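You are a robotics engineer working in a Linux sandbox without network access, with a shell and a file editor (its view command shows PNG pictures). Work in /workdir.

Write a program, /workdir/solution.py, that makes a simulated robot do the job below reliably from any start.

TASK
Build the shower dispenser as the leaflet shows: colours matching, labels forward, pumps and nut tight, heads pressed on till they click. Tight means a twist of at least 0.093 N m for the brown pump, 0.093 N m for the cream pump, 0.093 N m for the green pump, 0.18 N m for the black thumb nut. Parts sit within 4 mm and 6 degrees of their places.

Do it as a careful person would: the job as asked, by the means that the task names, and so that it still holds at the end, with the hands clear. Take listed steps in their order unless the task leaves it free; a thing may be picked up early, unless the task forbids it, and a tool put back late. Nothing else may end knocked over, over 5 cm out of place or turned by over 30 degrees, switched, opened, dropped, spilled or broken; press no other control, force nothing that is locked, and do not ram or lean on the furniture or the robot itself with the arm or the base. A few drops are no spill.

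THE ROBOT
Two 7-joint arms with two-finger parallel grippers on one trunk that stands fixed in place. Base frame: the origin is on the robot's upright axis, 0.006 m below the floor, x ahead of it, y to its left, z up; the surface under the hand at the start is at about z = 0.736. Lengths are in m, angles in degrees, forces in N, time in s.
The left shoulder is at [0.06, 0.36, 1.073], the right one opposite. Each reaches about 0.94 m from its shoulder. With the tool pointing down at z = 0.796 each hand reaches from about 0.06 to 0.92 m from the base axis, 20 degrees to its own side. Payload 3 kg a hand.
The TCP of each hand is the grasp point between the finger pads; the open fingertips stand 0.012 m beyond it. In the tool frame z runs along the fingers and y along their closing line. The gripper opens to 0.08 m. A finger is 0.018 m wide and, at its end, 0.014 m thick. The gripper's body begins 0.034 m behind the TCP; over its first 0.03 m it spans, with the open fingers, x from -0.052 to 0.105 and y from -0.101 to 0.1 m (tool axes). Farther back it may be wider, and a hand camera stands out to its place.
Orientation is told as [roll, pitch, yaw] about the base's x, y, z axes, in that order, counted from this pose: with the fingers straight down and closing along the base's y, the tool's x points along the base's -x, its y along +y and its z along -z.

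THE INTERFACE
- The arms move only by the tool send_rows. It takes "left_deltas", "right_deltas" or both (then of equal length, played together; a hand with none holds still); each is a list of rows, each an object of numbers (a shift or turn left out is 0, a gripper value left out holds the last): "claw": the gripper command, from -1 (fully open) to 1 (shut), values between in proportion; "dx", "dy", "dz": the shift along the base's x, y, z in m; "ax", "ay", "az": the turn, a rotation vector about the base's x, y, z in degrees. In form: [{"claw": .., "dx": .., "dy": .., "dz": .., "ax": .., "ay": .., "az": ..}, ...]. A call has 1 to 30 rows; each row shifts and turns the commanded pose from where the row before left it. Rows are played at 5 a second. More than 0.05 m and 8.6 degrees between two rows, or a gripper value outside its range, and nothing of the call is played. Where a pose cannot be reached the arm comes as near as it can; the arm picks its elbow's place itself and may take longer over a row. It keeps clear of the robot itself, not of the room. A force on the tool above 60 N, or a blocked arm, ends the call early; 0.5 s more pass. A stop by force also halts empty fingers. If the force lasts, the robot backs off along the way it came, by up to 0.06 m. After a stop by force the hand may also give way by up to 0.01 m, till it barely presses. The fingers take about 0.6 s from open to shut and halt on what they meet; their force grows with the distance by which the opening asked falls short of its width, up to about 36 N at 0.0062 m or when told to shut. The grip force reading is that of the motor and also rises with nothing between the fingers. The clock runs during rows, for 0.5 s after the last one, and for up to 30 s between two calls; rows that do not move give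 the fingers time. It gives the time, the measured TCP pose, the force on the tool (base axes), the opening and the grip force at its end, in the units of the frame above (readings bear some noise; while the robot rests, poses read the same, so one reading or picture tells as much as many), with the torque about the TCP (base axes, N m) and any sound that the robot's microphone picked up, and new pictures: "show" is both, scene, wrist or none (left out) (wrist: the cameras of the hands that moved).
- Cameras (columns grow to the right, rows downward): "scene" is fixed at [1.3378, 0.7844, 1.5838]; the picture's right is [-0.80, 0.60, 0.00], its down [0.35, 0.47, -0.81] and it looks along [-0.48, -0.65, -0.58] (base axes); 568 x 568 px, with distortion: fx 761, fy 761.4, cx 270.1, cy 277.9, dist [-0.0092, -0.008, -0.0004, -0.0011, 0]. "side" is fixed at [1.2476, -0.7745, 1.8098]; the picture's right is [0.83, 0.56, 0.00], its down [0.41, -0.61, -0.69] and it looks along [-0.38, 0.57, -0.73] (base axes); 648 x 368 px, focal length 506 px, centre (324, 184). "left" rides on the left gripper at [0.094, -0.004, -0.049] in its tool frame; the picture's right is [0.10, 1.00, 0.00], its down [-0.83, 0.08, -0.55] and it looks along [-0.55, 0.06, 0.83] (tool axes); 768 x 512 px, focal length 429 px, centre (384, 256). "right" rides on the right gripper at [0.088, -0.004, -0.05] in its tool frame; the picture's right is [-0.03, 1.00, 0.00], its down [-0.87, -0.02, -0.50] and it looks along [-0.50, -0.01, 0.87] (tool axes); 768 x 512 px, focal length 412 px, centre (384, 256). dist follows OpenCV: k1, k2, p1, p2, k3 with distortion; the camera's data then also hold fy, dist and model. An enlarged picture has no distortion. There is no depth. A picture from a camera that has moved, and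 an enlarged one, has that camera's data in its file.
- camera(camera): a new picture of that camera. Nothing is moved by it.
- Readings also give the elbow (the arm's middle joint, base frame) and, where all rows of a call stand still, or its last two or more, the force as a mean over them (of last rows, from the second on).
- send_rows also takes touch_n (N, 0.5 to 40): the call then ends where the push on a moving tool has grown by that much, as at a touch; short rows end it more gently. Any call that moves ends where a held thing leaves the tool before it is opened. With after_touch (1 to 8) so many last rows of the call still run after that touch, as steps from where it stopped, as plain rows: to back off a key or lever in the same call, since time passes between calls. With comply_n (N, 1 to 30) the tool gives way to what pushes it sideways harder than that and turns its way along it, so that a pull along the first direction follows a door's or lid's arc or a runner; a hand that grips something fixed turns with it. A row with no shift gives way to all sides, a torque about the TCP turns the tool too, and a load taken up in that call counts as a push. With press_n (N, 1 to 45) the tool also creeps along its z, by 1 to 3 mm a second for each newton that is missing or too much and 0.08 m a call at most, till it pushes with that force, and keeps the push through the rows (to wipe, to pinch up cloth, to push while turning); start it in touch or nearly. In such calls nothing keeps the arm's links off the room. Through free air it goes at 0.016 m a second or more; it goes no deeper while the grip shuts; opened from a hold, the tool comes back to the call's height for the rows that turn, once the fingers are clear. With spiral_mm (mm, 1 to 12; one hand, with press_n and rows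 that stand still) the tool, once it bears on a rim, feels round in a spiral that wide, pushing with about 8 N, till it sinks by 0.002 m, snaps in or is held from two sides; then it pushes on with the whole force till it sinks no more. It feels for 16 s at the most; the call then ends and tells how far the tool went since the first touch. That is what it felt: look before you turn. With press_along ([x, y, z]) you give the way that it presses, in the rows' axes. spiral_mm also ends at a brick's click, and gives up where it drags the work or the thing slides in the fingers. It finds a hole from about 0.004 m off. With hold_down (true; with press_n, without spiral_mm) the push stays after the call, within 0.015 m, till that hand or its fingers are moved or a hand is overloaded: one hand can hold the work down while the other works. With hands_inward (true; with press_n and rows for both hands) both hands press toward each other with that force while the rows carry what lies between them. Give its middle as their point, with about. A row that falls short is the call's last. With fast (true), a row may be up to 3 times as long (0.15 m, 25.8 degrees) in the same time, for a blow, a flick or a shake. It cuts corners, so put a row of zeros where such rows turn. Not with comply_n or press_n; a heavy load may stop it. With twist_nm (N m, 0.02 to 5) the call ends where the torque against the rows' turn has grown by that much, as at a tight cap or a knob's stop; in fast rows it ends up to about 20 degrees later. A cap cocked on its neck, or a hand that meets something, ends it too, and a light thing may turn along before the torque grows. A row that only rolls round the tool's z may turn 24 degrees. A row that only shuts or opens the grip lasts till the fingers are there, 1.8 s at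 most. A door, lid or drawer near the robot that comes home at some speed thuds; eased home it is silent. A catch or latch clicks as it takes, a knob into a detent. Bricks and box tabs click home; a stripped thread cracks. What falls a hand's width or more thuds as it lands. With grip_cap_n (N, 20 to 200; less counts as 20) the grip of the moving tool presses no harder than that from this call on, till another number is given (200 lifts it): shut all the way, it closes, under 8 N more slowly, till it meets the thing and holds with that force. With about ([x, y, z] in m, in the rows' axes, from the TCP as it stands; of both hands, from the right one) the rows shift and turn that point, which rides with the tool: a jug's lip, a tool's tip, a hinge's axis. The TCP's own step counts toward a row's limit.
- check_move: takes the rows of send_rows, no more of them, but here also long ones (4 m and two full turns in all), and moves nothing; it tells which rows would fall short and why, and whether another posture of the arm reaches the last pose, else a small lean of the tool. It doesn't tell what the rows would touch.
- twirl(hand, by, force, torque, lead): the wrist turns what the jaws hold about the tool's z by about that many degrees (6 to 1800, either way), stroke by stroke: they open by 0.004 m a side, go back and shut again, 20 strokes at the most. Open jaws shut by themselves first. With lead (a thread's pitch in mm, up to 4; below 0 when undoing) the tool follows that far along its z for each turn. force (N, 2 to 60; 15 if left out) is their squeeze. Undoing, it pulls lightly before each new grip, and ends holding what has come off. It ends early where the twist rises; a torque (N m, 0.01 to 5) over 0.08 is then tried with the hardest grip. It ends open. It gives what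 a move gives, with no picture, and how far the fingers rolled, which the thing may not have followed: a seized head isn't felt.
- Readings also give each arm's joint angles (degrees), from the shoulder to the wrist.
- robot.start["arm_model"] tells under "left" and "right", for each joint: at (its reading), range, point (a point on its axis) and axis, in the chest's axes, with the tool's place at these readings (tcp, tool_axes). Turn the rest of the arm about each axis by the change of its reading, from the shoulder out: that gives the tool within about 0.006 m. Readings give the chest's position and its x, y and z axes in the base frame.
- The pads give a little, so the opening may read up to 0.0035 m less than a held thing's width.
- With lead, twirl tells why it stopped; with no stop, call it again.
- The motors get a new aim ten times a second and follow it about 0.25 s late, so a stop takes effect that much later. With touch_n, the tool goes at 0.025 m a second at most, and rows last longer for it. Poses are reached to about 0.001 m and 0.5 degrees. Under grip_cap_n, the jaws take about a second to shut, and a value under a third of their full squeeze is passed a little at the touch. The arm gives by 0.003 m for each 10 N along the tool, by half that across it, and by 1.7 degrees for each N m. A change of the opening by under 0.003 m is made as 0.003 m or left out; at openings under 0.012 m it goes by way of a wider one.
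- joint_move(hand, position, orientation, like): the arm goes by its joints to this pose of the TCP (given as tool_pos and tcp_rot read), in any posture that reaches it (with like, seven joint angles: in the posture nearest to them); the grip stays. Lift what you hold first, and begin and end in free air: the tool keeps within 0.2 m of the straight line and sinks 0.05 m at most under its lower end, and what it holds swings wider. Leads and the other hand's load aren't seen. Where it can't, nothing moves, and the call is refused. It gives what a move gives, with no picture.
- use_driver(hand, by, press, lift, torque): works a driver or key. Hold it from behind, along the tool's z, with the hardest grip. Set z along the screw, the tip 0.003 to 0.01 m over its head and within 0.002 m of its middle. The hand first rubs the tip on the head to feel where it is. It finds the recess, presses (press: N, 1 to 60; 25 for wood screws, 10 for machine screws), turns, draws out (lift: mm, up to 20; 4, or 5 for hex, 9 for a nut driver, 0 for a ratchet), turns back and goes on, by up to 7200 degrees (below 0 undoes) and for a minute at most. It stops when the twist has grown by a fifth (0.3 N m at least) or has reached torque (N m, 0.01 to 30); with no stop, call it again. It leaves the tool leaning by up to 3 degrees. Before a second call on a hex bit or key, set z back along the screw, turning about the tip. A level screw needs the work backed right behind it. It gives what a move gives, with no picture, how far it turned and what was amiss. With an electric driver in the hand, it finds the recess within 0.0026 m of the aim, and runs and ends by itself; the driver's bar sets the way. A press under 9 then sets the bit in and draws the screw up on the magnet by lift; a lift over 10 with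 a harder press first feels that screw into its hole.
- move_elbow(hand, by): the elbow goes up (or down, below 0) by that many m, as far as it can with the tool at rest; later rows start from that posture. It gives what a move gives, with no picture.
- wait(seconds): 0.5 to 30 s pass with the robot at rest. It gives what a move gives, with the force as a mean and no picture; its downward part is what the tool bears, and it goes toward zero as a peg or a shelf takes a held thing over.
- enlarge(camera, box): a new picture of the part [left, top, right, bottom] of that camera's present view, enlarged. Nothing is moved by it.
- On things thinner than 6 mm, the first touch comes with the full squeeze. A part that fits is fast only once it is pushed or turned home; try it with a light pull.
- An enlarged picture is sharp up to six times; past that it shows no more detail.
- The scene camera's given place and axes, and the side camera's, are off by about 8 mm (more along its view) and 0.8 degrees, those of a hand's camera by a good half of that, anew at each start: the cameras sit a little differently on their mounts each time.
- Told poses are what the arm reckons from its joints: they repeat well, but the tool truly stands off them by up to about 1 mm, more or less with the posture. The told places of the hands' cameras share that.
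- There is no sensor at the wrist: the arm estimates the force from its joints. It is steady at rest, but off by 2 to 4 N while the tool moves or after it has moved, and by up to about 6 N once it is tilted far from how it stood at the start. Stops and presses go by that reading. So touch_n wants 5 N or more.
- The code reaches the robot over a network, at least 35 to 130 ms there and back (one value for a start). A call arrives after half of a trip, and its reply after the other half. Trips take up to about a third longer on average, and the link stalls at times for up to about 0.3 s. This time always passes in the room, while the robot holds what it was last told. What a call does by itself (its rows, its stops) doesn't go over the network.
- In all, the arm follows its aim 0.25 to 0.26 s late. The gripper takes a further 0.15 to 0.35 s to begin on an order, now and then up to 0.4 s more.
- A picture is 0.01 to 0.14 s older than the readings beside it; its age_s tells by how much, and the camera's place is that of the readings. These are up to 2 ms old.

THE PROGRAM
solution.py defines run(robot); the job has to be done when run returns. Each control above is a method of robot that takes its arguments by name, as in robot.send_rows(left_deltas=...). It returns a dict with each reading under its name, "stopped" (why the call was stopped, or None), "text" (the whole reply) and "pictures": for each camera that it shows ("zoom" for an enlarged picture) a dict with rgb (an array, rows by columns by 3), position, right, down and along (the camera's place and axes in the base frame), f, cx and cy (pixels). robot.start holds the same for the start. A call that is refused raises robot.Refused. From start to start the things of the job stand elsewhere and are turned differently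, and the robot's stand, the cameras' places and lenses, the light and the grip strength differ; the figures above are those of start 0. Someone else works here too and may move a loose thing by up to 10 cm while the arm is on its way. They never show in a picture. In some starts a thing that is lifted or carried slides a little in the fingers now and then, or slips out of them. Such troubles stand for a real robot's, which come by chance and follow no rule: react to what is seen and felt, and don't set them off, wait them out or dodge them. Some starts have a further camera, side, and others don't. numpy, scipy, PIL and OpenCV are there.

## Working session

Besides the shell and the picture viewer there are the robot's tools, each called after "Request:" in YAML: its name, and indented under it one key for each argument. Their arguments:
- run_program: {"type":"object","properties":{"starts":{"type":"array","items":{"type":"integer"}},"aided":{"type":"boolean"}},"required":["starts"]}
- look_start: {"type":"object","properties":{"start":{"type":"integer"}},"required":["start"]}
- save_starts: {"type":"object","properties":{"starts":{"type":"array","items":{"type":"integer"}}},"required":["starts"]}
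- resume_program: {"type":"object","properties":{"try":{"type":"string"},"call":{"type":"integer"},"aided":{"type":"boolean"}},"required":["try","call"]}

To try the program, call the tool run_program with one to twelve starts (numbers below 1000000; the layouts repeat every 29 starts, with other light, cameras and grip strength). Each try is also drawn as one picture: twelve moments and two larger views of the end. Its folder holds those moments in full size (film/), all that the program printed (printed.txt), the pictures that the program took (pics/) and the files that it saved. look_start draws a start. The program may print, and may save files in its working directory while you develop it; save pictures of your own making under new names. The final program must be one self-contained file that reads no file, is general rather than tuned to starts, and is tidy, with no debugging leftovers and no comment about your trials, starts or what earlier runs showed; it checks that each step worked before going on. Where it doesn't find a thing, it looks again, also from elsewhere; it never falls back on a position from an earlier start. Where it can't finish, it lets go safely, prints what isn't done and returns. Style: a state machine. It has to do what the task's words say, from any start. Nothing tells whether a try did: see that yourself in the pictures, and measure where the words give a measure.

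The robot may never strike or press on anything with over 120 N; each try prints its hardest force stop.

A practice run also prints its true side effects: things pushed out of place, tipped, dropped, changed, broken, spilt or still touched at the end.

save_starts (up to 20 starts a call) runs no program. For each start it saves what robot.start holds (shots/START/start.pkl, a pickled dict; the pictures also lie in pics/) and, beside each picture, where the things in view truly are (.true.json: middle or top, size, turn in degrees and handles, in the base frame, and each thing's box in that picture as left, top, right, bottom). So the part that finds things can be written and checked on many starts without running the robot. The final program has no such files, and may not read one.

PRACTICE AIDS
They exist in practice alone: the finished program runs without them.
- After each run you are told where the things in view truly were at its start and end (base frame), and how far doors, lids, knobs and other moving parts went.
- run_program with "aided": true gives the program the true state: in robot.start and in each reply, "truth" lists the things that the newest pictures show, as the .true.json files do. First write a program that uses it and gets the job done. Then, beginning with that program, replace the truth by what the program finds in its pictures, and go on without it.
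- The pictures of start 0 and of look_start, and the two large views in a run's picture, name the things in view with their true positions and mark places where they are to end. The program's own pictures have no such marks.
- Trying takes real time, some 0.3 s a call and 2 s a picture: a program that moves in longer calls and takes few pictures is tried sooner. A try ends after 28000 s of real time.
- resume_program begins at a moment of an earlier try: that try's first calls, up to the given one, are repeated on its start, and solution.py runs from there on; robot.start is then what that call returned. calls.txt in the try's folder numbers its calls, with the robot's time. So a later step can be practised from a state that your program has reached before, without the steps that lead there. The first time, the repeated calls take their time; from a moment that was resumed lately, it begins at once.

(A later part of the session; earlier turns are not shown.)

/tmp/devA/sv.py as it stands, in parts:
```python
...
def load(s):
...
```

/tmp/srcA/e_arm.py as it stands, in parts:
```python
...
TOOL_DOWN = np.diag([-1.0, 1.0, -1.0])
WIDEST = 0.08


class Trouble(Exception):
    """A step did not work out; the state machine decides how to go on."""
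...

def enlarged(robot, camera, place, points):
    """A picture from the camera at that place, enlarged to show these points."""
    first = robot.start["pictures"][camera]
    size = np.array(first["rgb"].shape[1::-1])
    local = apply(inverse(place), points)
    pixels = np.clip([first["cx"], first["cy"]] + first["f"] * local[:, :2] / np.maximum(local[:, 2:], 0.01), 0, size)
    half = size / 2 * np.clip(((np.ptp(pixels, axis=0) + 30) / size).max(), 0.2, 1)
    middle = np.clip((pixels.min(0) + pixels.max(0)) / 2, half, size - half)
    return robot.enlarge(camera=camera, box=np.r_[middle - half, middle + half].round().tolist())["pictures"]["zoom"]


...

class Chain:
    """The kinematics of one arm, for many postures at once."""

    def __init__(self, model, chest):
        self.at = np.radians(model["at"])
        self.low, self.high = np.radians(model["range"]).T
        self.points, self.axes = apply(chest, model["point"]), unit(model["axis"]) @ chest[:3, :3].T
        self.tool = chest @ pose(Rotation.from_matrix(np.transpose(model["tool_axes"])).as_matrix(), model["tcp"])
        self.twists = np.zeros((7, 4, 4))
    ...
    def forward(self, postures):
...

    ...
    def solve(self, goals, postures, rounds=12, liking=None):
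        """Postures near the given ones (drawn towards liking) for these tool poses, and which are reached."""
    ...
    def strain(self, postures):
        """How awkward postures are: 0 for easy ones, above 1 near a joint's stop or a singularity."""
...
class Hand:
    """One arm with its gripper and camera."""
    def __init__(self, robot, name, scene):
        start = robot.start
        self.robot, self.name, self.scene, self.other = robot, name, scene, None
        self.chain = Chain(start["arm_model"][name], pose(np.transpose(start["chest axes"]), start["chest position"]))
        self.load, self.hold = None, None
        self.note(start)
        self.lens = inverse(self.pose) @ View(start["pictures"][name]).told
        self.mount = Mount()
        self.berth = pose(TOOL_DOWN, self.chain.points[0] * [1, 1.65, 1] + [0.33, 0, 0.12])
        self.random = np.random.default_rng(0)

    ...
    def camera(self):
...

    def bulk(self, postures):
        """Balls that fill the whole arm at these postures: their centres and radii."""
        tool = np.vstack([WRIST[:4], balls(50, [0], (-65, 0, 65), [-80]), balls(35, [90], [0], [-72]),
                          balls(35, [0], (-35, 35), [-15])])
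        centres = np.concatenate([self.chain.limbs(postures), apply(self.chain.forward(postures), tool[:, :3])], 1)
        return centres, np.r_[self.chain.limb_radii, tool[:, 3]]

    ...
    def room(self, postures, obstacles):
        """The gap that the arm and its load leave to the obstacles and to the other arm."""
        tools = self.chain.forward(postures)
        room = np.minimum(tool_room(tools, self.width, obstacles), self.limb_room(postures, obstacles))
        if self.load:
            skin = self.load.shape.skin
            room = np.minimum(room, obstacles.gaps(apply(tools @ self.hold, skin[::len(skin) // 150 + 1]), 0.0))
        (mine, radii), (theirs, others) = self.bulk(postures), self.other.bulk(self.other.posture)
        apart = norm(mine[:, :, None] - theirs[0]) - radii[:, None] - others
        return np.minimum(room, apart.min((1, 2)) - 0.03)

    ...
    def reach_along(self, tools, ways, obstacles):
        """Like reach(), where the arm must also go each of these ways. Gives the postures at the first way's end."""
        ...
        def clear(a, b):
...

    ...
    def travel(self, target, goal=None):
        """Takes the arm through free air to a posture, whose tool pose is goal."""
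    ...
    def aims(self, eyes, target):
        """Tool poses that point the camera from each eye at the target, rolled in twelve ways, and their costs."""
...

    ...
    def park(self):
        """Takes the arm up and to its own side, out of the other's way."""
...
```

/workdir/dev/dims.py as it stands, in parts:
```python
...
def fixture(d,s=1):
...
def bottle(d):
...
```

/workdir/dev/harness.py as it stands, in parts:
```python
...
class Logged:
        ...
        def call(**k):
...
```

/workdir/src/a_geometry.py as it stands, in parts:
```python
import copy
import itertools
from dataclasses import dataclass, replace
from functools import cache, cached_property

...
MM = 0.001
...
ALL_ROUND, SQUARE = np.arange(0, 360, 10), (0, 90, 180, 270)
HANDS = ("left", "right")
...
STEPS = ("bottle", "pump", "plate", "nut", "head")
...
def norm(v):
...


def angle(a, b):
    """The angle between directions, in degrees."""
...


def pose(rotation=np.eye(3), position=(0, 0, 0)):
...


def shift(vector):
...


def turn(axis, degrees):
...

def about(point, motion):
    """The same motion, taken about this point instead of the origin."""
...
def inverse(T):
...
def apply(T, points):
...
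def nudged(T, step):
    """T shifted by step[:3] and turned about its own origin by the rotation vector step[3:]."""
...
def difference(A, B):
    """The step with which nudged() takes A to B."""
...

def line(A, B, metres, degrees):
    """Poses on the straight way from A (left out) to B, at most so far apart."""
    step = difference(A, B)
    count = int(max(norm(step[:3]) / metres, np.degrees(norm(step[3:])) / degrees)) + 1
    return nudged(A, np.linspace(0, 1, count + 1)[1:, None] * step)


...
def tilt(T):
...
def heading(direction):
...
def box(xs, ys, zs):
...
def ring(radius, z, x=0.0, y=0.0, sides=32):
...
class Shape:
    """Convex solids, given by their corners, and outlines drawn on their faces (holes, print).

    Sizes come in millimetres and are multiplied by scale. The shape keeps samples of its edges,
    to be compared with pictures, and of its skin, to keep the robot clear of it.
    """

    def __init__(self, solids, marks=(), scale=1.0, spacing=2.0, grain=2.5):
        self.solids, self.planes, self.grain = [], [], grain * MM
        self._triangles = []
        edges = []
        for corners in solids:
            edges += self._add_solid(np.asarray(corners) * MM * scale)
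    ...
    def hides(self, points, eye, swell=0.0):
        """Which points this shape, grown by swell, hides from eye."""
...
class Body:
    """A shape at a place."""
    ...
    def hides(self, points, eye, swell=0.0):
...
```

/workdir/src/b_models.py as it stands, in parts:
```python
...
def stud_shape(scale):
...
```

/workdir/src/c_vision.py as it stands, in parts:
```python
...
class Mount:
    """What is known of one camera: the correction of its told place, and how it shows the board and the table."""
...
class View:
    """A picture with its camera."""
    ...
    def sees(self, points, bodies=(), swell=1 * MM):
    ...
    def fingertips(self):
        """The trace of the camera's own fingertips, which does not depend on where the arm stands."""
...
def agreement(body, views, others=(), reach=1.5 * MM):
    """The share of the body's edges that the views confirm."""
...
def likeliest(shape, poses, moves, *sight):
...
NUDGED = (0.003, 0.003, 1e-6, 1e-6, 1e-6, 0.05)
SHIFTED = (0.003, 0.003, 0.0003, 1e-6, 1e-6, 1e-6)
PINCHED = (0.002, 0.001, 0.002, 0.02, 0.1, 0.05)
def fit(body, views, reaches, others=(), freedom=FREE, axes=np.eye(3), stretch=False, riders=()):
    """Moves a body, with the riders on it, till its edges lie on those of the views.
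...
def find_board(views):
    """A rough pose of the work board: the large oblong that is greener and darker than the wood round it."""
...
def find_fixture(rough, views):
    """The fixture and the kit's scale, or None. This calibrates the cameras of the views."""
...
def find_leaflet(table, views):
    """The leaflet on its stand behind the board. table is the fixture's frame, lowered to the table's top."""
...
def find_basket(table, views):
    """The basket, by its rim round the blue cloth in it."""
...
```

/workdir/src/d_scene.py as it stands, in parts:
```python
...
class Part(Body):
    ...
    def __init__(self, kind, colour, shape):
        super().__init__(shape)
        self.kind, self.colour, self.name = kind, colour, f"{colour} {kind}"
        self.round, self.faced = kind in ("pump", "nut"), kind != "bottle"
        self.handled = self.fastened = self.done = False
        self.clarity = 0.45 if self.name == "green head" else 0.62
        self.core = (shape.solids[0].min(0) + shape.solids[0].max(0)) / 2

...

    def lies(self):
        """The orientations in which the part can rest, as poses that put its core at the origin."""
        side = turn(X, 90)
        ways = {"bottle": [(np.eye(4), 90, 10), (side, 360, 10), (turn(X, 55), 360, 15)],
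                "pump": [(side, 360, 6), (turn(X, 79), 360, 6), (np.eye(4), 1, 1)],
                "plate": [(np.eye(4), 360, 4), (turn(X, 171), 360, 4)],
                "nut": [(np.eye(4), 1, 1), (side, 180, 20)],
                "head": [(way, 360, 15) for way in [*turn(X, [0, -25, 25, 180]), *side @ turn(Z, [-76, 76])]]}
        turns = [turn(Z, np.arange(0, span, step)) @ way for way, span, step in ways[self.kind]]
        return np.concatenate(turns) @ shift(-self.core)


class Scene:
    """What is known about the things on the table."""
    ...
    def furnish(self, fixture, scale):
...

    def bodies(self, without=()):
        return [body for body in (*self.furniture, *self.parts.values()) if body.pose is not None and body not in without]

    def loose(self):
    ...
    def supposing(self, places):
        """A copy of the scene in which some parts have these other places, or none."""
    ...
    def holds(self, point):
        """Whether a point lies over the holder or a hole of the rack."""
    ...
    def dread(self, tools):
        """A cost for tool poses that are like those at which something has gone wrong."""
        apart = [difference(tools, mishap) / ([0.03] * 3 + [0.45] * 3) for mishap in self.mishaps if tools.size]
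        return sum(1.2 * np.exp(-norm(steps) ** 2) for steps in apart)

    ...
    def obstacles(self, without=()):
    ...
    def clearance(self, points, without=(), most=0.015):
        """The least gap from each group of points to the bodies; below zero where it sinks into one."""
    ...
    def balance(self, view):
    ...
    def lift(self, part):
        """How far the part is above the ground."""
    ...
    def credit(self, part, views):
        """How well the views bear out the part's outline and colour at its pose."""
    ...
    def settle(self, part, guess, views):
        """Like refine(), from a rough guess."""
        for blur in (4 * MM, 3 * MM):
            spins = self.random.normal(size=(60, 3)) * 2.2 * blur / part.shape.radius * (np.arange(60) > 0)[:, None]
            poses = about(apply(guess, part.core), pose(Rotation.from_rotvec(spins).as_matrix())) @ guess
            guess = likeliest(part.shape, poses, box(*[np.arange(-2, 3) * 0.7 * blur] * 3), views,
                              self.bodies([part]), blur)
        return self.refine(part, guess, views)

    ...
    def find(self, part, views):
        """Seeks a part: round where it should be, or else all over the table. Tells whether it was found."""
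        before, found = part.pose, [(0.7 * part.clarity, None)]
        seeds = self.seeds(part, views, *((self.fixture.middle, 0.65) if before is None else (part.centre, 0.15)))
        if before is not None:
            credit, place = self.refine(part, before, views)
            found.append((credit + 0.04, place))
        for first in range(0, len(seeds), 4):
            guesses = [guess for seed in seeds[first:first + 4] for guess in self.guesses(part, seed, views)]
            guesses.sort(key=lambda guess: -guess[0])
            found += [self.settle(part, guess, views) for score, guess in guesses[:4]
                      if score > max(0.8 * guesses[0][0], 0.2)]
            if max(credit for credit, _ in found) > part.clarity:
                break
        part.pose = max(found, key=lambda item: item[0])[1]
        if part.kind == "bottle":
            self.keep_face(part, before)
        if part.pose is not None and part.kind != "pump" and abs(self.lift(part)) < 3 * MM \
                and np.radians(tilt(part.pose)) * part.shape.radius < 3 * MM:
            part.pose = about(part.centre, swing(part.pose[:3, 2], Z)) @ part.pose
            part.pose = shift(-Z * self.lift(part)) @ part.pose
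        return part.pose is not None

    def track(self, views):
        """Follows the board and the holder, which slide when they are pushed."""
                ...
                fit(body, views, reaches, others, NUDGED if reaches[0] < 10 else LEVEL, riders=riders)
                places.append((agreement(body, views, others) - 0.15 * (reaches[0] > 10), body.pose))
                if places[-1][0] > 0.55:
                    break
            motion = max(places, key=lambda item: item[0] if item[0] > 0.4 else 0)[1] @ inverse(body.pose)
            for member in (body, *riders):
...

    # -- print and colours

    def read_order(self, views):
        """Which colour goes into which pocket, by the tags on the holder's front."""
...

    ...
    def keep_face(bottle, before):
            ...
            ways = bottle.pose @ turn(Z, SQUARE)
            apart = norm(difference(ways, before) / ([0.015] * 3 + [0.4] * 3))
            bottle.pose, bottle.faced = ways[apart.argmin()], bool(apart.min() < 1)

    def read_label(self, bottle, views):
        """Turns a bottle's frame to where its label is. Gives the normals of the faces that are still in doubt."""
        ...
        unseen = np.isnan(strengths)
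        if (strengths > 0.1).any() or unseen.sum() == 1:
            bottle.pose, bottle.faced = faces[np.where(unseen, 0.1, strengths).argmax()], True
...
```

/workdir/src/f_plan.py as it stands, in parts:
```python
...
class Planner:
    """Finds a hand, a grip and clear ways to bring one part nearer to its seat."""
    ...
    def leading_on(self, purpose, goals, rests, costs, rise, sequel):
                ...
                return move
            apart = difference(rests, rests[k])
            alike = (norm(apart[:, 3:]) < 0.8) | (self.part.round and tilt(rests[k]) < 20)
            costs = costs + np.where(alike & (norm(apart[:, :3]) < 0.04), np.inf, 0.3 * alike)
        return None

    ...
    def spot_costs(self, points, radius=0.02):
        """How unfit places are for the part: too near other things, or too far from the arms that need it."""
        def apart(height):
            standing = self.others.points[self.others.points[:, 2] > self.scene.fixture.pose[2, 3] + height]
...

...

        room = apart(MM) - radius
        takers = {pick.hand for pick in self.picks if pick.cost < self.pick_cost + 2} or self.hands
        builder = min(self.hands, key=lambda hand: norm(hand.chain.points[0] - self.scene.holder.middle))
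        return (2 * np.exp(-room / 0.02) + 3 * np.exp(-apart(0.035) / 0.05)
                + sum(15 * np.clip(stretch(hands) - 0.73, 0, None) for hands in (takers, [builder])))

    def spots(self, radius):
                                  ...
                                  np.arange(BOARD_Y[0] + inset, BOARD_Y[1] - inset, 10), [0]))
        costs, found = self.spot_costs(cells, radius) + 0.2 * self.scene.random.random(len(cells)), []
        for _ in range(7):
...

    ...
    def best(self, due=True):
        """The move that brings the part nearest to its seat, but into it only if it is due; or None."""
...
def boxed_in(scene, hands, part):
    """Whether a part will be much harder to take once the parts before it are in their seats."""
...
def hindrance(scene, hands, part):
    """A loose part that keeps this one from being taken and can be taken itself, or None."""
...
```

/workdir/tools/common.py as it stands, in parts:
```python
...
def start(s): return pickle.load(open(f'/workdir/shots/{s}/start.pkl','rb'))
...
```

View /workdir/v/a.png

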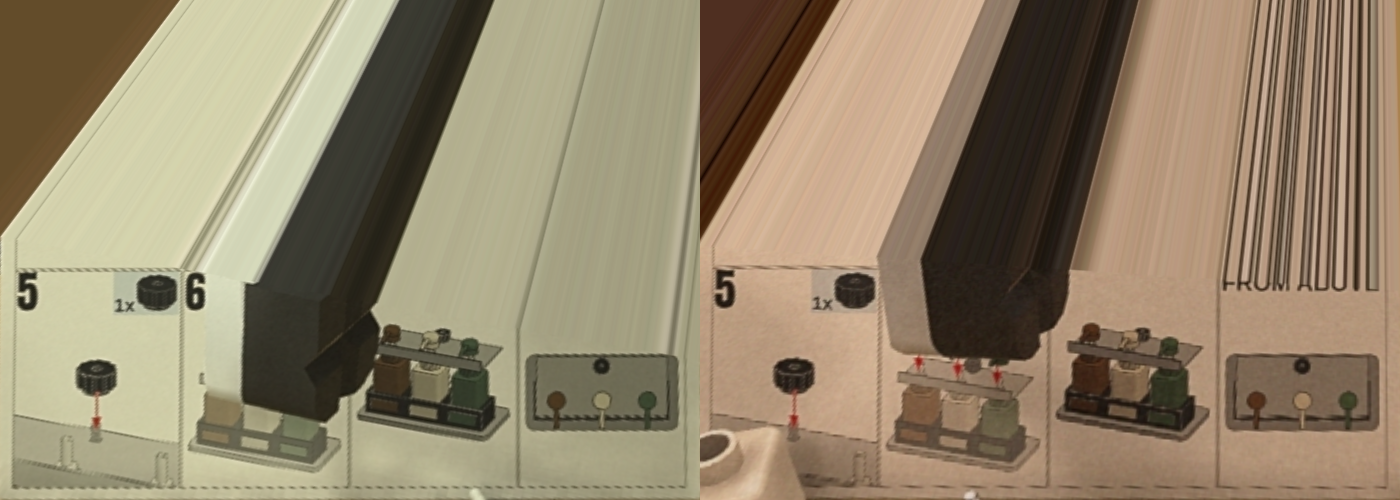

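```bash
cd /workdir/src; python - <<'E'
import re
s=open('e_arm.py').read()
a=s.index('def enlarged('); b=s.index('class Chain:')
s=s[:a]+s[b:]
a=s.index('        self.load, self.hold = None, None'); b=s.index('    def bulk(')
s=s[:a]+'''        self.load = self.hold = self.grip = None
        self.note(start)
        self.haven, self.mount = self.pose, Mount()
        self.lens = inverse(self.pose) @ View(start["pictures"][name]).told
        self.berth = pose(TOOL_DOWN, self.chain.points[0] * [1, 1.65, 1] + [0.33, 0, 0.12])

    # -- calls

    def note(self, reply, aim=None):
        """Takes in the readings of a call. aim is the pose that the arm is told to hold, where that is known."""
        def read(key):
            return np.array(reply[f"{self.name}_{key}"], float)

        self.pose = pose(Rotation.from_euler("xyz", read("tcp_rot"), degrees=True).as_matrix() @ TOOL_DOWN,
                         read("tool_pos"))
        self.aim = self.pose if aim is None or apart(aim, self.pose, 3 * MM, 2.5) > 1 else aim
        self.posture, self.width = np.radians(read("joint angles")), float(read("gripper_width"))
        self.stopped, self.text = reply["stopped"] or "", reply["text"]
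        if self.load:
            self.load.pose = self.pose @ self.hold
            if self.width < EMPTY or "left the tool" in self.stopped:
                part, self.load = self.load, None
                part.lose()
                raise Trouble(f"the {part.name} slipped out of the fingers")

    def rows(self, step, count, claw=None, **options):
        """Plays one step, a shift and a rotation vector, cut into so many rows."""
        row = dict(zip(("dx", "dy", "dz", "ax", "ay", "az"), (np.r_[step[:3], np.degrees(step[3:])] / count).tolist()))
        if claw is not None:
            row["claw"] = float(np.clip(claw, -1, 1))
        reply = self.robot.send_rows(**{f"{self.name}_deltas": [row] * count}, **options)
        if reply["stopped"]:
            gone = reply[f"{self.name}_tool_pos"] - self.aim[:3, 3]
            step = step * (gone @ step[:3]) / (step[:3] @ step[:3] + 1e-12)
        unsure = "press_n" in options or "measured" in (reply["stopped"] or "")
        self.note(reply, None if unsure else nudged(self.aim, step))

    def slide(self, goal, pace=0.02, **options):
        """Goes straight to a pose, pace metres a row. Tells whether it went all the way."""
        step, count = difference(self.aim, goal), len(line(self.aim, goal, pace, 7))
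        for batch in np.array_split(range(count), (count + 29) // 30):
            self.rows(step * len(batch) / count, len(batch), **options)
            if self.stopped:
                return False
        return True

    def withdraw(self, way):
        """Goes to free air by these offsets from where the tool is. Tells whether nothing held it back."""
        stops = shift(way) @ self.aim
        self.haven = stops[-1]
        return all(self.slide(stop, touch_n=15) for stop in stops)

    def jaws(self, width):
        self.rows(np.zeros(6), 2, claw=1 - 2 * width / WIDEST)

    def let_go(self, width):
        self.load = None
        self.jaws(width)

    def swing_to(self, posture, goal=None):
        goal = self.chain.forward(posture)[0] if goal is None else goal
        with warnings.catch_warnings(action="ignore"):
            angles = Rotation.from_matrix(goal[:3, :3] @ TOOL_DOWN).as_euler("xyz", degrees=True)
        self.haven = None
        self.note(self.robot.joint_move(hand=self.name, position=goal[:3, 3].tolist(), orientation=angles.tolist(),
                                        like=np.degrees(posture).tolist()), goal)
        if self.stopped:
            raise Trouble(f"the {self.name} arm was stopped: {self.stopped}")
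        self.haven = self.aim

    def picture(self):
        picture = self.robot.camera(camera=self.name)["pictures"][self.name]
        return self.scene.balance(View(picture, self.mount, self.pose, self.width))

    # -- room

'''+s[b:]
s=s.replace('WIDEST = 0.08\n','WIDEST, EMPTY = 0.08, 0.8 * MM\n')
s=s.replace('self.random.','self.scene.random.')
s=s.replace('''        apart = norm(mine[:, :, None] - theirs[0]) - radii[:, None] - others
        return np.minimum(room, apart.min((1, 2)) - 0.03)''','''        between = norm(mine[:, :, None] - theirs[0]) - radii[:, None] - others
        return np.minimum(room, between.min((1, 2)) - 0.03)''')
open('e_arm.py','w').write(s)

s=open('a_geometry.py').read()
s=s.replace('import itertools\n','import itertools\nimport warnings\n')
s=s.replace('''def line(A, B,''','''def apart(A, B, metres, degrees):
    """How far apart two poses are, where a shift of so many metres or a turn of so many degrees counts as one."""
    return norm(difference(A, B) / np.repeat([metres, np.radians(degrees)], 3))


def line(A, B,''')
open('a_geometry.py','w').write(s)

s=open('d_scene.py').read()
s=s.replace('''        apart = [difference(tools, mishap) / ([0.03] * 3 + [0.45] * 3) for mishap in self.mishaps if tools.size]
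        return sum(1.2 * np.exp(-norm(steps) ** 2) for steps in apart)''','''        return sum(1.2 * np.exp(-apart(tools, mishap, 0.03, 25) ** 2) for mishap in self.mishaps if tools.size)''')
s=s.replace('''            apart = norm(difference(ways, before) / ([0.015] * 3 + [0.4] * 3))
            bottle.pose, bottle.faced = ways[apart.argmin()], bool(apart.min() < 1)''','''            changes = apart(ways, before, 0.015, 23)
            bottle.pose, bottle.faced = ways[changes.argmin()], bool(changes.min() < 1)''')
s=s.replace('unseen.sum() == 1','unseen.sum() <= 1')
s=s.replace('''        self.handled = self.fastened = self.done = False
''','''        self.handled = self.fastened = self.done = False
        self.tries, self.last_seen = 0, None
''')
s=s.replace('''    def lies(self):''','''    def lose(self):
        self.last_seen, self.pose = self.centre, None

    def lies(self):''')
s=s.replace('''        part.pose = max(found, key=lambda item: item[0])[1]
''','''        part.pose = max(found, key=lambda item: item[0])[1]
        if before is not None:
            part.last_seen = apply(before, part.core)
''')
s=s.replace('''    def bodies(self, without=()):''','''    def misfit(self, part):
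        """How far a part is beside its seat and above it, in millimetres, and by how many degrees it is turned."""
        local = inverse(self.seat(part)) @ part.pose
        point = (POST[1] - POCKETS[1, 1]) * Y * (part.kind == "plate")
        offset = apply(local, point * self.unit) / self.unit - point
        return norm(offset[:2]), offset[2], max(tilt(local), 0 if part.round else abs(heading(local[:3, 0])))

    def bodies(self, without=()):''')
s=s.replace('''    # -- print and colours
''','''    def review(self, views):
        """Follows whatever has moved, among the things that these views show well."""
        self.track(views)
        for part in self.loose():
            skin, others = apply(part.pose, part.shape.skin[::20]), self.bodies([part])
            if all(view.sees(skin, others).mean() > 0.7 for view in views) and self.credit(part, views) < 0.6 * part.clarity:
                self.find(part, views)

    # -- print and colours
''')
open('d_scene.py','w').write(s)

s=open('f_plan.py').read()
s=s.replace('''            apart = difference(rests, rests[k])
            alike = (norm(apart[:, 3:]) < 0.8) | (self.part.round and tilt(rests[k]) < 20)
            costs = costs + np.where(alike & (norm(apart[:, :3]) < 0.04), np.inf, 0.3 * alike)''','''            steps = difference(rests, rests[k])
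            alike = (norm(steps[:, 3:]) < 0.8) | (self.part.round and tilt(rests[k]) < 20)
            costs = costs + np.where(alike & (norm(steps[:, :3]) < 0.04), np.inf, 0.3 * alike)''')
s=s.replace('def apart(height):','def distance(height):').replace('room = apart(MM)','room = distance(MM)').replace('-apart(0.035)','-distance(0.035)')
open('f_plan.py','w').write(s)
E
cat > g_job.py <<'E'
from f_plan import *
# ---------------------------------------------------------------- looking

class Eyes:
    """Takes the hands' cameras to where they see what is wanted."""

    def __init__(self, scene, hands):
        self.scene, self.hands = scene, hands

    def survey(self, board):
        """Views of the board from above, by both hands."""
        views = []
        board = board if board[1, 0] > 0 else board @ turn(Z, 180)
        for hand, side in zip(self.hands, (1, -1)):
            for x, y in ((0.36, 0.17), (0.12, 0.17), (0.12, -0.15), (0.36, -0.15)):
                offsets = box((0, 0.07 * side, 0.14 * side), (0, 0.06, 0.12), [0])
                tools, costs = hand.aims(apply(board, offsets + [x * side, y, 0.42]), apply(board, 0.9 * x * side * X))
                costs = costs + 8 * norm(offsets)[:, None] + 0.5 * np.abs(tools[..., :3, 0] @ board[:3, 0])
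                choice = hand.choose(tools.reshape(-1, 4, 4), costs.ravel())
                if choice:
                    hand.travel(*choice[1:])
                    views.append(hand.picture())
            hand.park()
        return views

    def look_at(self, points, subject=None, count=2, nearest=0.22, facing=None):
        """Views of the points from directions well apart; if normals are given, of a face with one of them."""
        target, others, views = points.mean(0), self.scene.bodies([subject]), []
        bearing, slant, _ = box(ALL_ROUND[::3] + 30 * self.scene.random.random(), (8, 22, 36, 50, 62), [0]).T
        directions = (turn(Z, bearing) @ turn(Y, slant))[:, :3, 2]
        hidden = [np.any([body.hides(points, target + 0.3 * way, MM) for body in others], axis=0).mean()
                  for way in directions]
        costs, distances = 5 * np.array(hidden) + ((slant - 30) / 45) ** 2, nearest + np.array([0, 0.08, 0.18])
        if facing is not None:
            costs[angle(directions[:, None], facing).min(1) > 60] = np.inf
        for _ in range(count):
            choices = []
            for hand in self.hands:
                tools, leans = hand.aims((target + np.multiply.outer(distances, directions)).reshape(-1, 3), target)
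                total = 0.5 * leans + np.add.outer(4 * distances, costs).reshape(-1, 1) + 0.4 * hand.parked
                choice = hand.choose(tools.reshape(-1, 4, 4), total.ravel())
                choices += [(*choice, hand)] if choice else []
            if choices:
                _, posture, tool, hand = min(choices, key=lambda choice: choice[0])
                hand.travel(posture, tool)
                views.append(hand.picture())
                costs += 3 * np.exp(-(angle(directions, views[-1].eye - target) / 40) ** 2)
        return views

    def look_past(self, hand, target, view, count):
        """Views of a point from different sides, past what the hand holds. view is the one from where it is now."""
        scene, home, views = self.scene, hand.aim, []
        rolls, offsets = np.arange(-120, 121, 30), box(*[np.arange(-2, 3) * 0.05] * 2, (0, 0.03, 0.07))
        tools = (shift(offsets)[:, None] @ about(target, turn(Z, rolls)) @ home).reshape(-1, 4, 4)
        costs = np.add.outer(norm(offsets) / 0.06, np.abs(rolls) / 120).ravel()
        keep = np.all([view.sees(apply(home @ inverse(tools), target - drop * Z), [hand.load], 3 * MM)
                       for drop in (0, 0.01)], axis=0)
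        keep = np.flatnonzero(keep)[np.argsort(costs[keep])[:150]]
        postures, able = hand.chain.solve(tools[keep], hand.posture, 25)
        able &= (hand.chain.strain(postures) < 1.2) & (hand.room(postures, scene.obstacles([hand.load])) > 8 * MM)
        tools, costs = tools[keep], np.where(able | (costs[keep] == 0), costs[keep], np.inf)
        eyes = apply(tools @ inverse(home), view.eye)
        others = scene.bodies([hand.load])
        costs[[any(body.hides(target[None], eye)[0] for body in others) for eye in eyes]] = np.inf
        while len(views) < count and np.isfinite(costs).any():
            k = costs.argmin()
            if costs[k] > 0:
                hand.travel(postures[k], tools[k])
            views.append(hand.picture() if costs[k] > 0 else view)
            costs += 3 * np.cos(np.radians(heading(eyes - target) - heading(eyes[k] - target))) ** 2
            costs[k] = np.inf
        return views

    def gauge(self, hand):
        """Finds how a part sits in the fingers. Gives the view, which the part blinds from then on."""
        part, view = hand.load, hand.picture()
        others, found = self.scene.bodies([part]), []
        for rough in (False, True):
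            part.pose = hand.pose @ hand.hold
            if rough:
                poses = hand.pose @ turn(Y, np.arange(-30, 31, 3)) @ hand.hold
                slips = box(np.arange(-8, 9), [0], np.arange(-4, 9)) * 1.5 * MM @ hand.pose[:3, :3].T
                part.pose = likeliest(part.shape, poses, slips, [view], others, 1.5 * MM)
            fit(part, [view], (4, 3, 2, 1, 0.7), others, PINCHED, hand.pose[:3, :3], stretch=True)
            found.append((agreement(part, [view], others) - 0.1 * rough, part.pose))
            if found[-1][0] > 0.55:
                break
        score, place = max(found, key=lambda item: item[0])
        if score > 0.3:
            hand.hold = inverse(hand.pose) @ place
        part.pose = hand.pose @ hand.hold
        return view


# ---------------------------------------------------------------- the job

MOST_TRIES = 14
# A part has gone into its place once it is less than so many millimetres above its seat.
ENTERED = {"bottle": 4.0, "pump": 9.6, "plate": 3.5, "nut": 10.0, "head": 7.0}
# The pitch (mm) of each thread, the twist (N m) it is given, well over what counts as tight, and where it is gripped.
THREADS = {"pump": (3.0, 0.18, 13.0), "nut": (1.0, 0.33, 14.5)}
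# Offsets (tool x, y) at which a part is tried when it does not go in at once.
PECKS = np.vstack([0 * X] + [ring(radius, 0, sides=sides)[np.argsort(np.arange(sides) % (sides // 2), kind="stable")]
                             for radius, sides in ((1.3, 6), (2.5, 12))]) * MM


class Job:
    """The state machine. Each state is a method that does one thing, checks it and gives the next state."""

    def __init__(self, robot):
        self.robot, self.scene = robot, Scene()
        self.hands = [Hand(robot, name, self.scene) for name in HANDS]
        self.hands[0].other, self.hands[1].other = self.hands[::-1]
        self.eyes = Eyes(self.scene, self.hands)
        self.part = self.move = self.fresh = None
        self.to_shift, self.surveys = [], 0

    def run(self, state):
        while state:
            try:
                state = state()
            except (Trouble, self.robot.Refused) as trouble:
                print(f"Trouble: {trouble}")
                state = self.recover if state != self.finish else self.report

    @property
    def due(self):
        """The parts of the leaflet's first step that is not complete."""
        pending = [part for part in self.scene.parts.values() if not part.done]
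        return [part for part in pending if STEPS.index(part.kind) == min(STEPS.index(p.kind) for p in pending)]

    # -- finding out what to do

    def survey(self):
        """Finds the board, the holder, what stands round them and the parts."""
        scene, pictures = self.scene, dict(self.robot.start["pictures"])
        self.surveys += 1
        for hand in self.hands:
            hand.slide(shift(Z * max(1.15 - hand.pose[2, 3], 0)) @ hand.pose, 0.04, claw=-0.25)
        for hand in self.hands:
            hand.park()
        for name in pictures if self.surveys > 1 else ():
            pictures[name] = self.robot.camera(camera=name)["pictures"][name]
        board = find_board([View(picture) for picture in pictures.values()])
        views = [] if board is None else self.eyes.survey(board @ turn(Z, 8 * (self.surveys - 1)))
        found = views and find_fixture(board, views)
        if not found:
            raise Trouble("the holder and its board were not found")
        scene.furnish(*found)
        views = [scene.balance(view) for view in views]
        scene.furniture += filter(None, [find_leaflet(scene.table, views), find_basket(scene.table, views)])
        for part in scene.parts.values():
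            scene.find(part, views)
        scene.read_order(views)
        for part in scene.loose():
            if part.kind == "bottle":
                scene.read_label(part, views)
        self.to_shift = [part for part in scene.loose() if boxed_in(scene, self.hands, part)]
        return self.choose

    def choose(self):
        """Picks the part to deal with next: one that is missing, one that must be shifted, or one that is due."""
        def rank(part):
            return Planner(self.scene, self.hands, part).pick_cost + part.tries // 3 * 4 - 4 * (part is self.part)

        if self.scene.fixture is None:
            return self.survey if self.surveys < 3 else self.finish
        self.to_shift = [part for part in self.to_shift if not part.done and part.tries < MOST_TRIES // 2]
        due = [part for part in self.due if part.tries < MOST_TRIES]
        missing = [part for part in self.scene.parts.values()
                   if part.pose is None and (part in due + self.to_shift or part is self.part and part.tries < MOST_TRIES // 2
                                             or not part.tries)]
        if not due:
            return self.finish
        self.part = (missing or self.to_shift or due[:len(due) == 1] or [min(due, key=rank)])[0]
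        self.part.tries += 1
        return self.search if missing else self.plan if self.part is self.fresh else self.inspect

    def search(self):
        """Looks for a missing part, first where it was last and then at whatever has not been seen yet."""
        scene, part, views = self.scene, self.part, []
        cells = apply(scene.table, box(np.arange(-0.48, 0.5, 0.02), np.arange(-0.3, 0.26, 0.02), [0.022]))
        cells = cells[scene.clearance(cells[:, None]) > 4 * MM]
        near = scene.fixture.middle if part.last_seen is None else part.last_seen
        hope = 0.05 + np.exp(-(norm((cells - near)[:, :2]) / 0.12) ** 2)
        neighbours = norm(cells[:, None] - cells) < 0.07
        for _ in range(8):
            patch = neighbours[(neighbours @ hope).argmax()]
            patch = cells[patch & (hope > 0.3 * hope[patch].max())]
            views = views[-2:] + self.eyes.look_at(patch, nearest=0.3)
            if views and scene.find(part, views):
                return self.inspect
            for view in views[-2:]:
                hope[view.sees(cells, scene.bodies()) & (norm(cells - view.eye) < 0.45)] *= 0.2
            hope[norm(cells - patch.mean(0)) < 0.07] *= 0.3
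        part.tries += 3
        raise Trouble(f"the {part.name} was not found")

    def inspect(self):
        """Looks at the part from close by, and at whatever lies round it."""
        scene, part = self.scene, self.part
        points, before = apply(part.pose, part.shape.skin[::len(part.shape.skin) // 40]), part.centre
        views = self.eyes.look_at(points[scene.clearance(points[:, None], [part]) > -MM], part)
        if not views:
            raise Trouble(f"the {part.name} cannot be looked at")
        scene.review(views, part)
        if not scene.find(part, views) or norm(part.centre - before) > 0.05:
            return self.choose
        for _ in range(3 if part.kind == "bottle" else 0):
            doubtful = scene.read_label(part, views)
            if len(doubtful):
                views += self.eyes.look_at(apply(part.pose, ring(BOTTLE_HALF, LABEL_ROWS[0], sides=4) * scene.unit), part, 1,
                                           facing=doubtful)
        self.fresh = part
        return self.judge

    def judge(self):
        """Decides from what was seen whether the part is home, needs fastening or has to be taken up."""
        part = self.part
        beside, above, turned = self.scene.misfit(part)
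        if part in self.due and part.faced and beside < 4.5 and turned < 20:
            home = above < 3 and turned < 5
            if home and (part.fastened or part.kind in ("bottle", "plate")):
                part.done = True
            elif part.kind in THREADS and above < ENTERED[part.kind] + 3 and turned < 10 and part.tries < MOST_TRIES:
                part.tries += 1
                return self.tighten
        if part in self.to_shift and part.handled and not boxed_in(self.scene, self.hands, part):
            self.to_shift.remove(part)
        return self.choose if part.handled else self.plan

    def plan(self):
        """Works out how to bring the part nearer to its seat."""
        part, self.fresh = self.part, None
        planner = Planner(self.scene, self.hands, part)
        part.pose = planner.place
        other = None if planner.picks else hindrance(self.scene, self.hands, part)
        if other and other.tries < MOST_TRIES // 2:
            self.to_shift.insert(0, other)
            return self.choose
        self.move = planner.best(part in self.due)
        if not self.move:
            part.tries += 1
            raise Trouble(f"there is no clear way to move the {part.name}")
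        return self.carry if planner.holder else self.approach

    # -- taking a part

    def approach(self):
        """Brings the open fingers near the part and makes sure that it is still there."""
        scene, part, move, hand = self.scene, self.part, self.move, self.move.hand
        if hand.width > move.opening + 3 * MM:
            hand.jaws(move.opening)
        hand.travel(move.pick_posture, shift(move.way_in[-1]) @ part.pose @ move.grip.poses)
        hand.jaws(move.opening)
        view, others = hand.picture(), scene.bodies([part])
        if view.sees(apply(part.pose, part.shape.solids[0]), others).mean() > 0.5:
            fit(part, [view], (4, 2.5, 1.5, 1), others, NUDGED)
            if scene.credit(part, [view]) < 0.55 * part.clarity and not scene.dread(hand.pose) > 0.5:
                scene.mishaps.append(hand.pose)
                raise Trouble(f"the {part.name} is not where it was")
        return self.drag if move.purpose == "drag" else self.grasp

    def drag(self):
        """Draws a part that cannot be gripped along the board under the fingertips."""
        part, move, hand = self.part, self.move, self.move.hand
        tool, part.handled = part.pose @ move.grip.poses, True
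        self.scene.mishaps.append(tool)
        hand.slide(shift(-0.012 * Z) @ tool, 0.003, touch_n=5)
        if hand.pose[2, 3] > tool[2, 3] + 3 * MM:
            raise Trouble(f"the hand met something on its way to the {part.name}")
        hand.slide(shift(move.way_out[-1]) @ hand.aim, 0.005, press_n=8 if part.kind == "plate" else 6,
                   press_along=[0, 0, -1])
        part.pose = shift(move.way_out[-1]) @ part.pose
        hand.withdraw(move.way_in)
        return self.inspect

    def grasp(self):
        """Closes the fingers on the part and lifts it clear."""
        part, move, hand = self.part, self.move, self.move.hand
        tool, hover, part.handled, part.fastened = part.pose @ move.grip.poses, hand.aim, True, False
        if hand.slide(tool, 0.005, touch_n=7) or apart(hand.pose, tool, 2.5 * MM, 3) < 1:
            hand.jaws(0)
            if max(move.grip.widths - 6 * MM, EMPTY) < hand.width < move.grip.widths + 3 * MM:
                hand.load, hand.grip = part, move.grip
                hand.hold = shift((inverse(hand.pose) @ tool)[:3, 3] * [1, 0, 1]) @ inverse(move.grip.poses)
                if hand.withdraw(move.way_out):
                    return self.gauge
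                hand.slide(tool, touch_n=15)
            hand.let_go(move.opening)
        hand.haven = hover
        self.scene.mishaps.append(tool)
        raise Trouble(f"the fingers did not get the {part.name}")

    def gauge(self):
        """Sees how the part sits in the fingers, and plans anew if that is not as meant."""
        hand = self.move.hand
        self.eyes.gauge(hand)
        return self.carry if apart(inverse(hand.hold), self.move.grip.poses, 4 * MM, 8) < 1 else self.plan

    # -- setting it down

    def carry(self):
        """Takes the part to just above where it is to go."""
        move, hand = self.move, self.move.hand
        hand.travel(move.place_posture, shift(move.way_down[-1]) @ move.goal @ inverse(hand.hold))
        return self.aim

    def aim(self):
        """Looks once more at the part in the fingers, and at the thing that it is to go into or onto."""
        scene, part, move, hand = self.scene, self.part, self.move, self.move.hand
        view, posture = self.eyes.gauge(hand), hand.posture
        if apart(inverse(hand.hold), move.grip.poses, 6 * MM, 12) > 1:
            raise Trouble(f"the {part.name} has slid in the fingers")
        if move.purpose != "seat":
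            return self.set_down
        seat = scene.seat(part)
        views = self.eyes.look_past(hand, scene.mate(part)[1], view, 1 if part.kind in ("bottle", "pump") else 2)
        for view in views:
            view.blinds.append(Body(part.shape, view.tool @ hand.hold))
        move.goal = scene.sight_seat(part, views) @ inverse(seat) @ move.goal
        hand.travel(posture, shift(move.way_down[-1]) @ move.goal @ inverse(hand.hold))
        self.eyes.gauge(hand)
        return self.insert

    def set_down(self):
        """Lowers the part onto a free spot or into the rack."""
        move, hand = self.move, self.move.hand
        tool = move.goal @ inverse(hand.hold)
        hand.slide(shift(move.way_down[-1]) @ tool)
        hand.slide(shift(-MM * Z) @ tool, 0.004, touch_n=6)
        if hand.pose[2, 3] > tool[2, 3] + 7 * MM:
            self.scene.mishaps.append(tool)
            raise Trouble(f"the {self.part.name} met something on its way down")
        return self.release

    def insert(self):
        """Lowers the part into its seat; where it does not go in, feels round for the opening."""
        scene, part, move, hand = self.scene, self.part, self.move, self.move.hand
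        tool = move.goal @ inverse(hand.hold)
        height = move.way_down[-1, 2]
        for offset in apply(turn(Z, heading(np.cross(tool[:3, 1], Z))), PECKS):
            hand.slide(shift(offset + height * Z) @ tool)
            hand.slide(shift(offset - 4 * MM * Z) @ tool, 0.003, touch_n=6)
            if scene.misfit(part)[1] < ENTERED[part.kind]:
                return self.press if part.kind == "head" else self.release
            hand.slide(shift(3 * MM * Z) @ hand.aim)
            height = hand.aim[2, 3] - tool[2, 3]
        scene.mishaps.append(tool)
        raise Trouble(f"the {part.name} does not go into its place")

    def press(self):
        """Pushes a head onto its stem till it clicks."""
        hand = self.move.hand
        for force in (20, 32, 45):
            hand.rows(np.zeros(6), 12, press_n=force, press_along=[0, 0, -1])
            self.part.fastened = "click" in hand.text
            if self.part.fastened:
                break
        return self.release

    def release(self):
        """Opens the fingers and draws them back."""
        part, move, hand = self.part, self.move, self.move.hand
        hand.let_go(move.grip.widths + 8 * MM)
        if not hand.withdraw(move.way_back):
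            raise Trouble(f"the hand was held back on its way from the {part.name}")
        return self.tighten if move.purpose == "seat" and part.kind in THREADS else self.inspect

    def tighten(self):
        """Screws a pump or the nut down from above till the twist rises."""
        scene, part = self.scene, self.part
        lead, torque, height = THREADS[part.kind]
        opening, rise = np.ptp(part.shape.solids[0][:, 0]) + 0.012, np.array([0.05 * Z])
        tools = shift(part.pose[:3, 3] + height * scene.unit * Z) @ turn(Z, ALL_ROUND) @ pose(TOOL_DOWN)
        choices = []
        for hand in self.hands:
            postures, costs = hand.reach_along(tools, [rise], scene.obstacles([part]))
            costs += np.abs(postures[:, 6] - (hand.chain.low + hand.chain.high)[6] / 2) + 0.4 * hand.parked
            choices.append((costs.min(), hand, postures[costs.argmin()], tools[costs.argmin()]))
        cost, hand, posture, tool = min(choices, key=lambda choice: choice[0])
        if cost == np.inf:
            raise Trouble(f"no hand reaches the {part.name} from above")
        hand.travel(posture, shift(rise[0]) @ tool)
        hand.jaws(opening)
        before = part.centre
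        fit(part, [hand.picture()], (4, 2.5, 1.5, 1), scene.bodies([part]), SHIFTED)
        if not hand.slide(shift(part.centre - before) @ tool, 0.005, touch_n=7):
            raise Trouble(f"the fingers met something on their way to the {part.name}")
        floor = scene.seat(part)[2, 3] + (height - 2) * scene.unit
        left = 360 * max(hand.pose[2, 3] - floor, 0) / (lead * MM) + 180
        part.fastened = False
        while left > 30 and not part.fastened:
            reply = self.robot.twirl(hand=hand.name, by=float(min(left, 1800)), force=20, torque=torque, lead=lead)
            hand.note(reply)
            part.fastened = "rose" in hand.stopped
            left = 0 if hand.stopped else left - max(reply["fingers rolled"], 90)
        part.pose = shift(hand.pose[:3, 3] - height * scene.unit * Z)
        hand.jaws(opening)
        hand.withdraw(rise)
        return self.inspect

    # -- when things go wrong, and the end

    def recover(self):
        """Takes the hands back to free air after a step has failed."""
        self.fresh = None
        for hand in self.hands:
            haven, hand.haven = hand.haven, None
            if haven is not None and apart(hand.pose, haven, 3 * MM, 3) > 1:
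                hand.slide(haven, touch_n=20)
        if any(hand.load for hand in self.hands):
            self.part.tries += 1
            return self.gauge if self.part.tries % 4 else self.put_down
        return self.choose

    def put_down(self):
        """Lowers what a hand holds till it rests, and lets go."""
        for hand in self.hands:
            if hand.load:
                hand.haven = hand.aim
                hand.slide(shift(-Z * self.scene.lift(hand.load)) @ hand.aim, 0.004, touch_n=6)
                hand.let_go(hand.width + 0.01)
        return self.recover

    def finish(self):
        for hand in self.hands:
            hand.park()
        return self.report

    def report(self):
        pending = [part.name for part in self.scene.parts.values() if not part.done]
        print("Not done: " + (", ".join(pending) or "anything") if pending or not self.scene.parts else "The dispenser is built.")


def run(robot):
    job = Job(robot)
    job.run(job.survey)
E
python - <<'E'
s=open('/workdir/src/d_scene.py').read()
s=s.replace('''    def review(self, views):
        """Follows whatever has moved, among the things that these views show well."""
        self.track(views)
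        for part in self.loose():
''','''    def mate(self, part):
        """The thing that a part goes into or onto, if it is not the holder as a whole, and a point just over it."""
        if part.kind == "bottle":
            return None, apply(self.seat(part), Z * POCKET_RIM * self.unit)
        if part.kind in ("plate", "nut"):
            mate, top = Body(stud_shape(self.unit / MM), self.holder.pose), [*POST[:2], STUD_TOP]
        else:
            kind, top = {"pump": ("bottle", MOUTH * Z), "head": ("pump", STEM_TOP * Z)}[part.kind]
            mate = self.parts[kind, part.colour]
        return mate, apply(mate.pose, (top + Z) * self.unit)

    def sight_seat(self, part, views):
        """A part's seat, shifted to where these views show the thing that it goes into or onto."""
        scene = self.supposing({part: None})
        scene.track(views)
        seat, (mate, top) = self.seat(part), self.mate(part)
        if mate is None:
            return seat
        point, before = apply(inverse(mate.pose), top), top if mate not in self.parts.values() else seat[:3, 3]
        fit(mate, views, (3, 2, 1, 0.6), scene.bodies([mate, self.holder]), SHIFTED)
        return shift((apply(mate.pose, point) - before) * [1, 1, 0]) @ seat

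    def review(self, views, subject):
        """Follows whatever else has moved, among the things that these views of a subject show well."""
        self.track(views)
        for part in set(self.loose()) - {subject}:
''')
open('/workdir/src/d_scene.py','w').write(s)
E
grep -h "fingers rolled" /workdir/runs/013_start28/printed.txt | head -2 | cut -c1-200; ls /workdir/runs | head -30
```

```text
003_start20
004_start0
005_start0
006_start0
007_start0
008_start0
008_start1
008_start10
008_start11
008_start2
008_start3
008_start4
008_start5
008_start6
008_start7
008_start8
008_start9
009_start12
009_start13
009_start14
009_start15
009_start16
009_start17
009_start18
009_start19
009_start20
009_start21
009_start22
009_start23
010_start24
```

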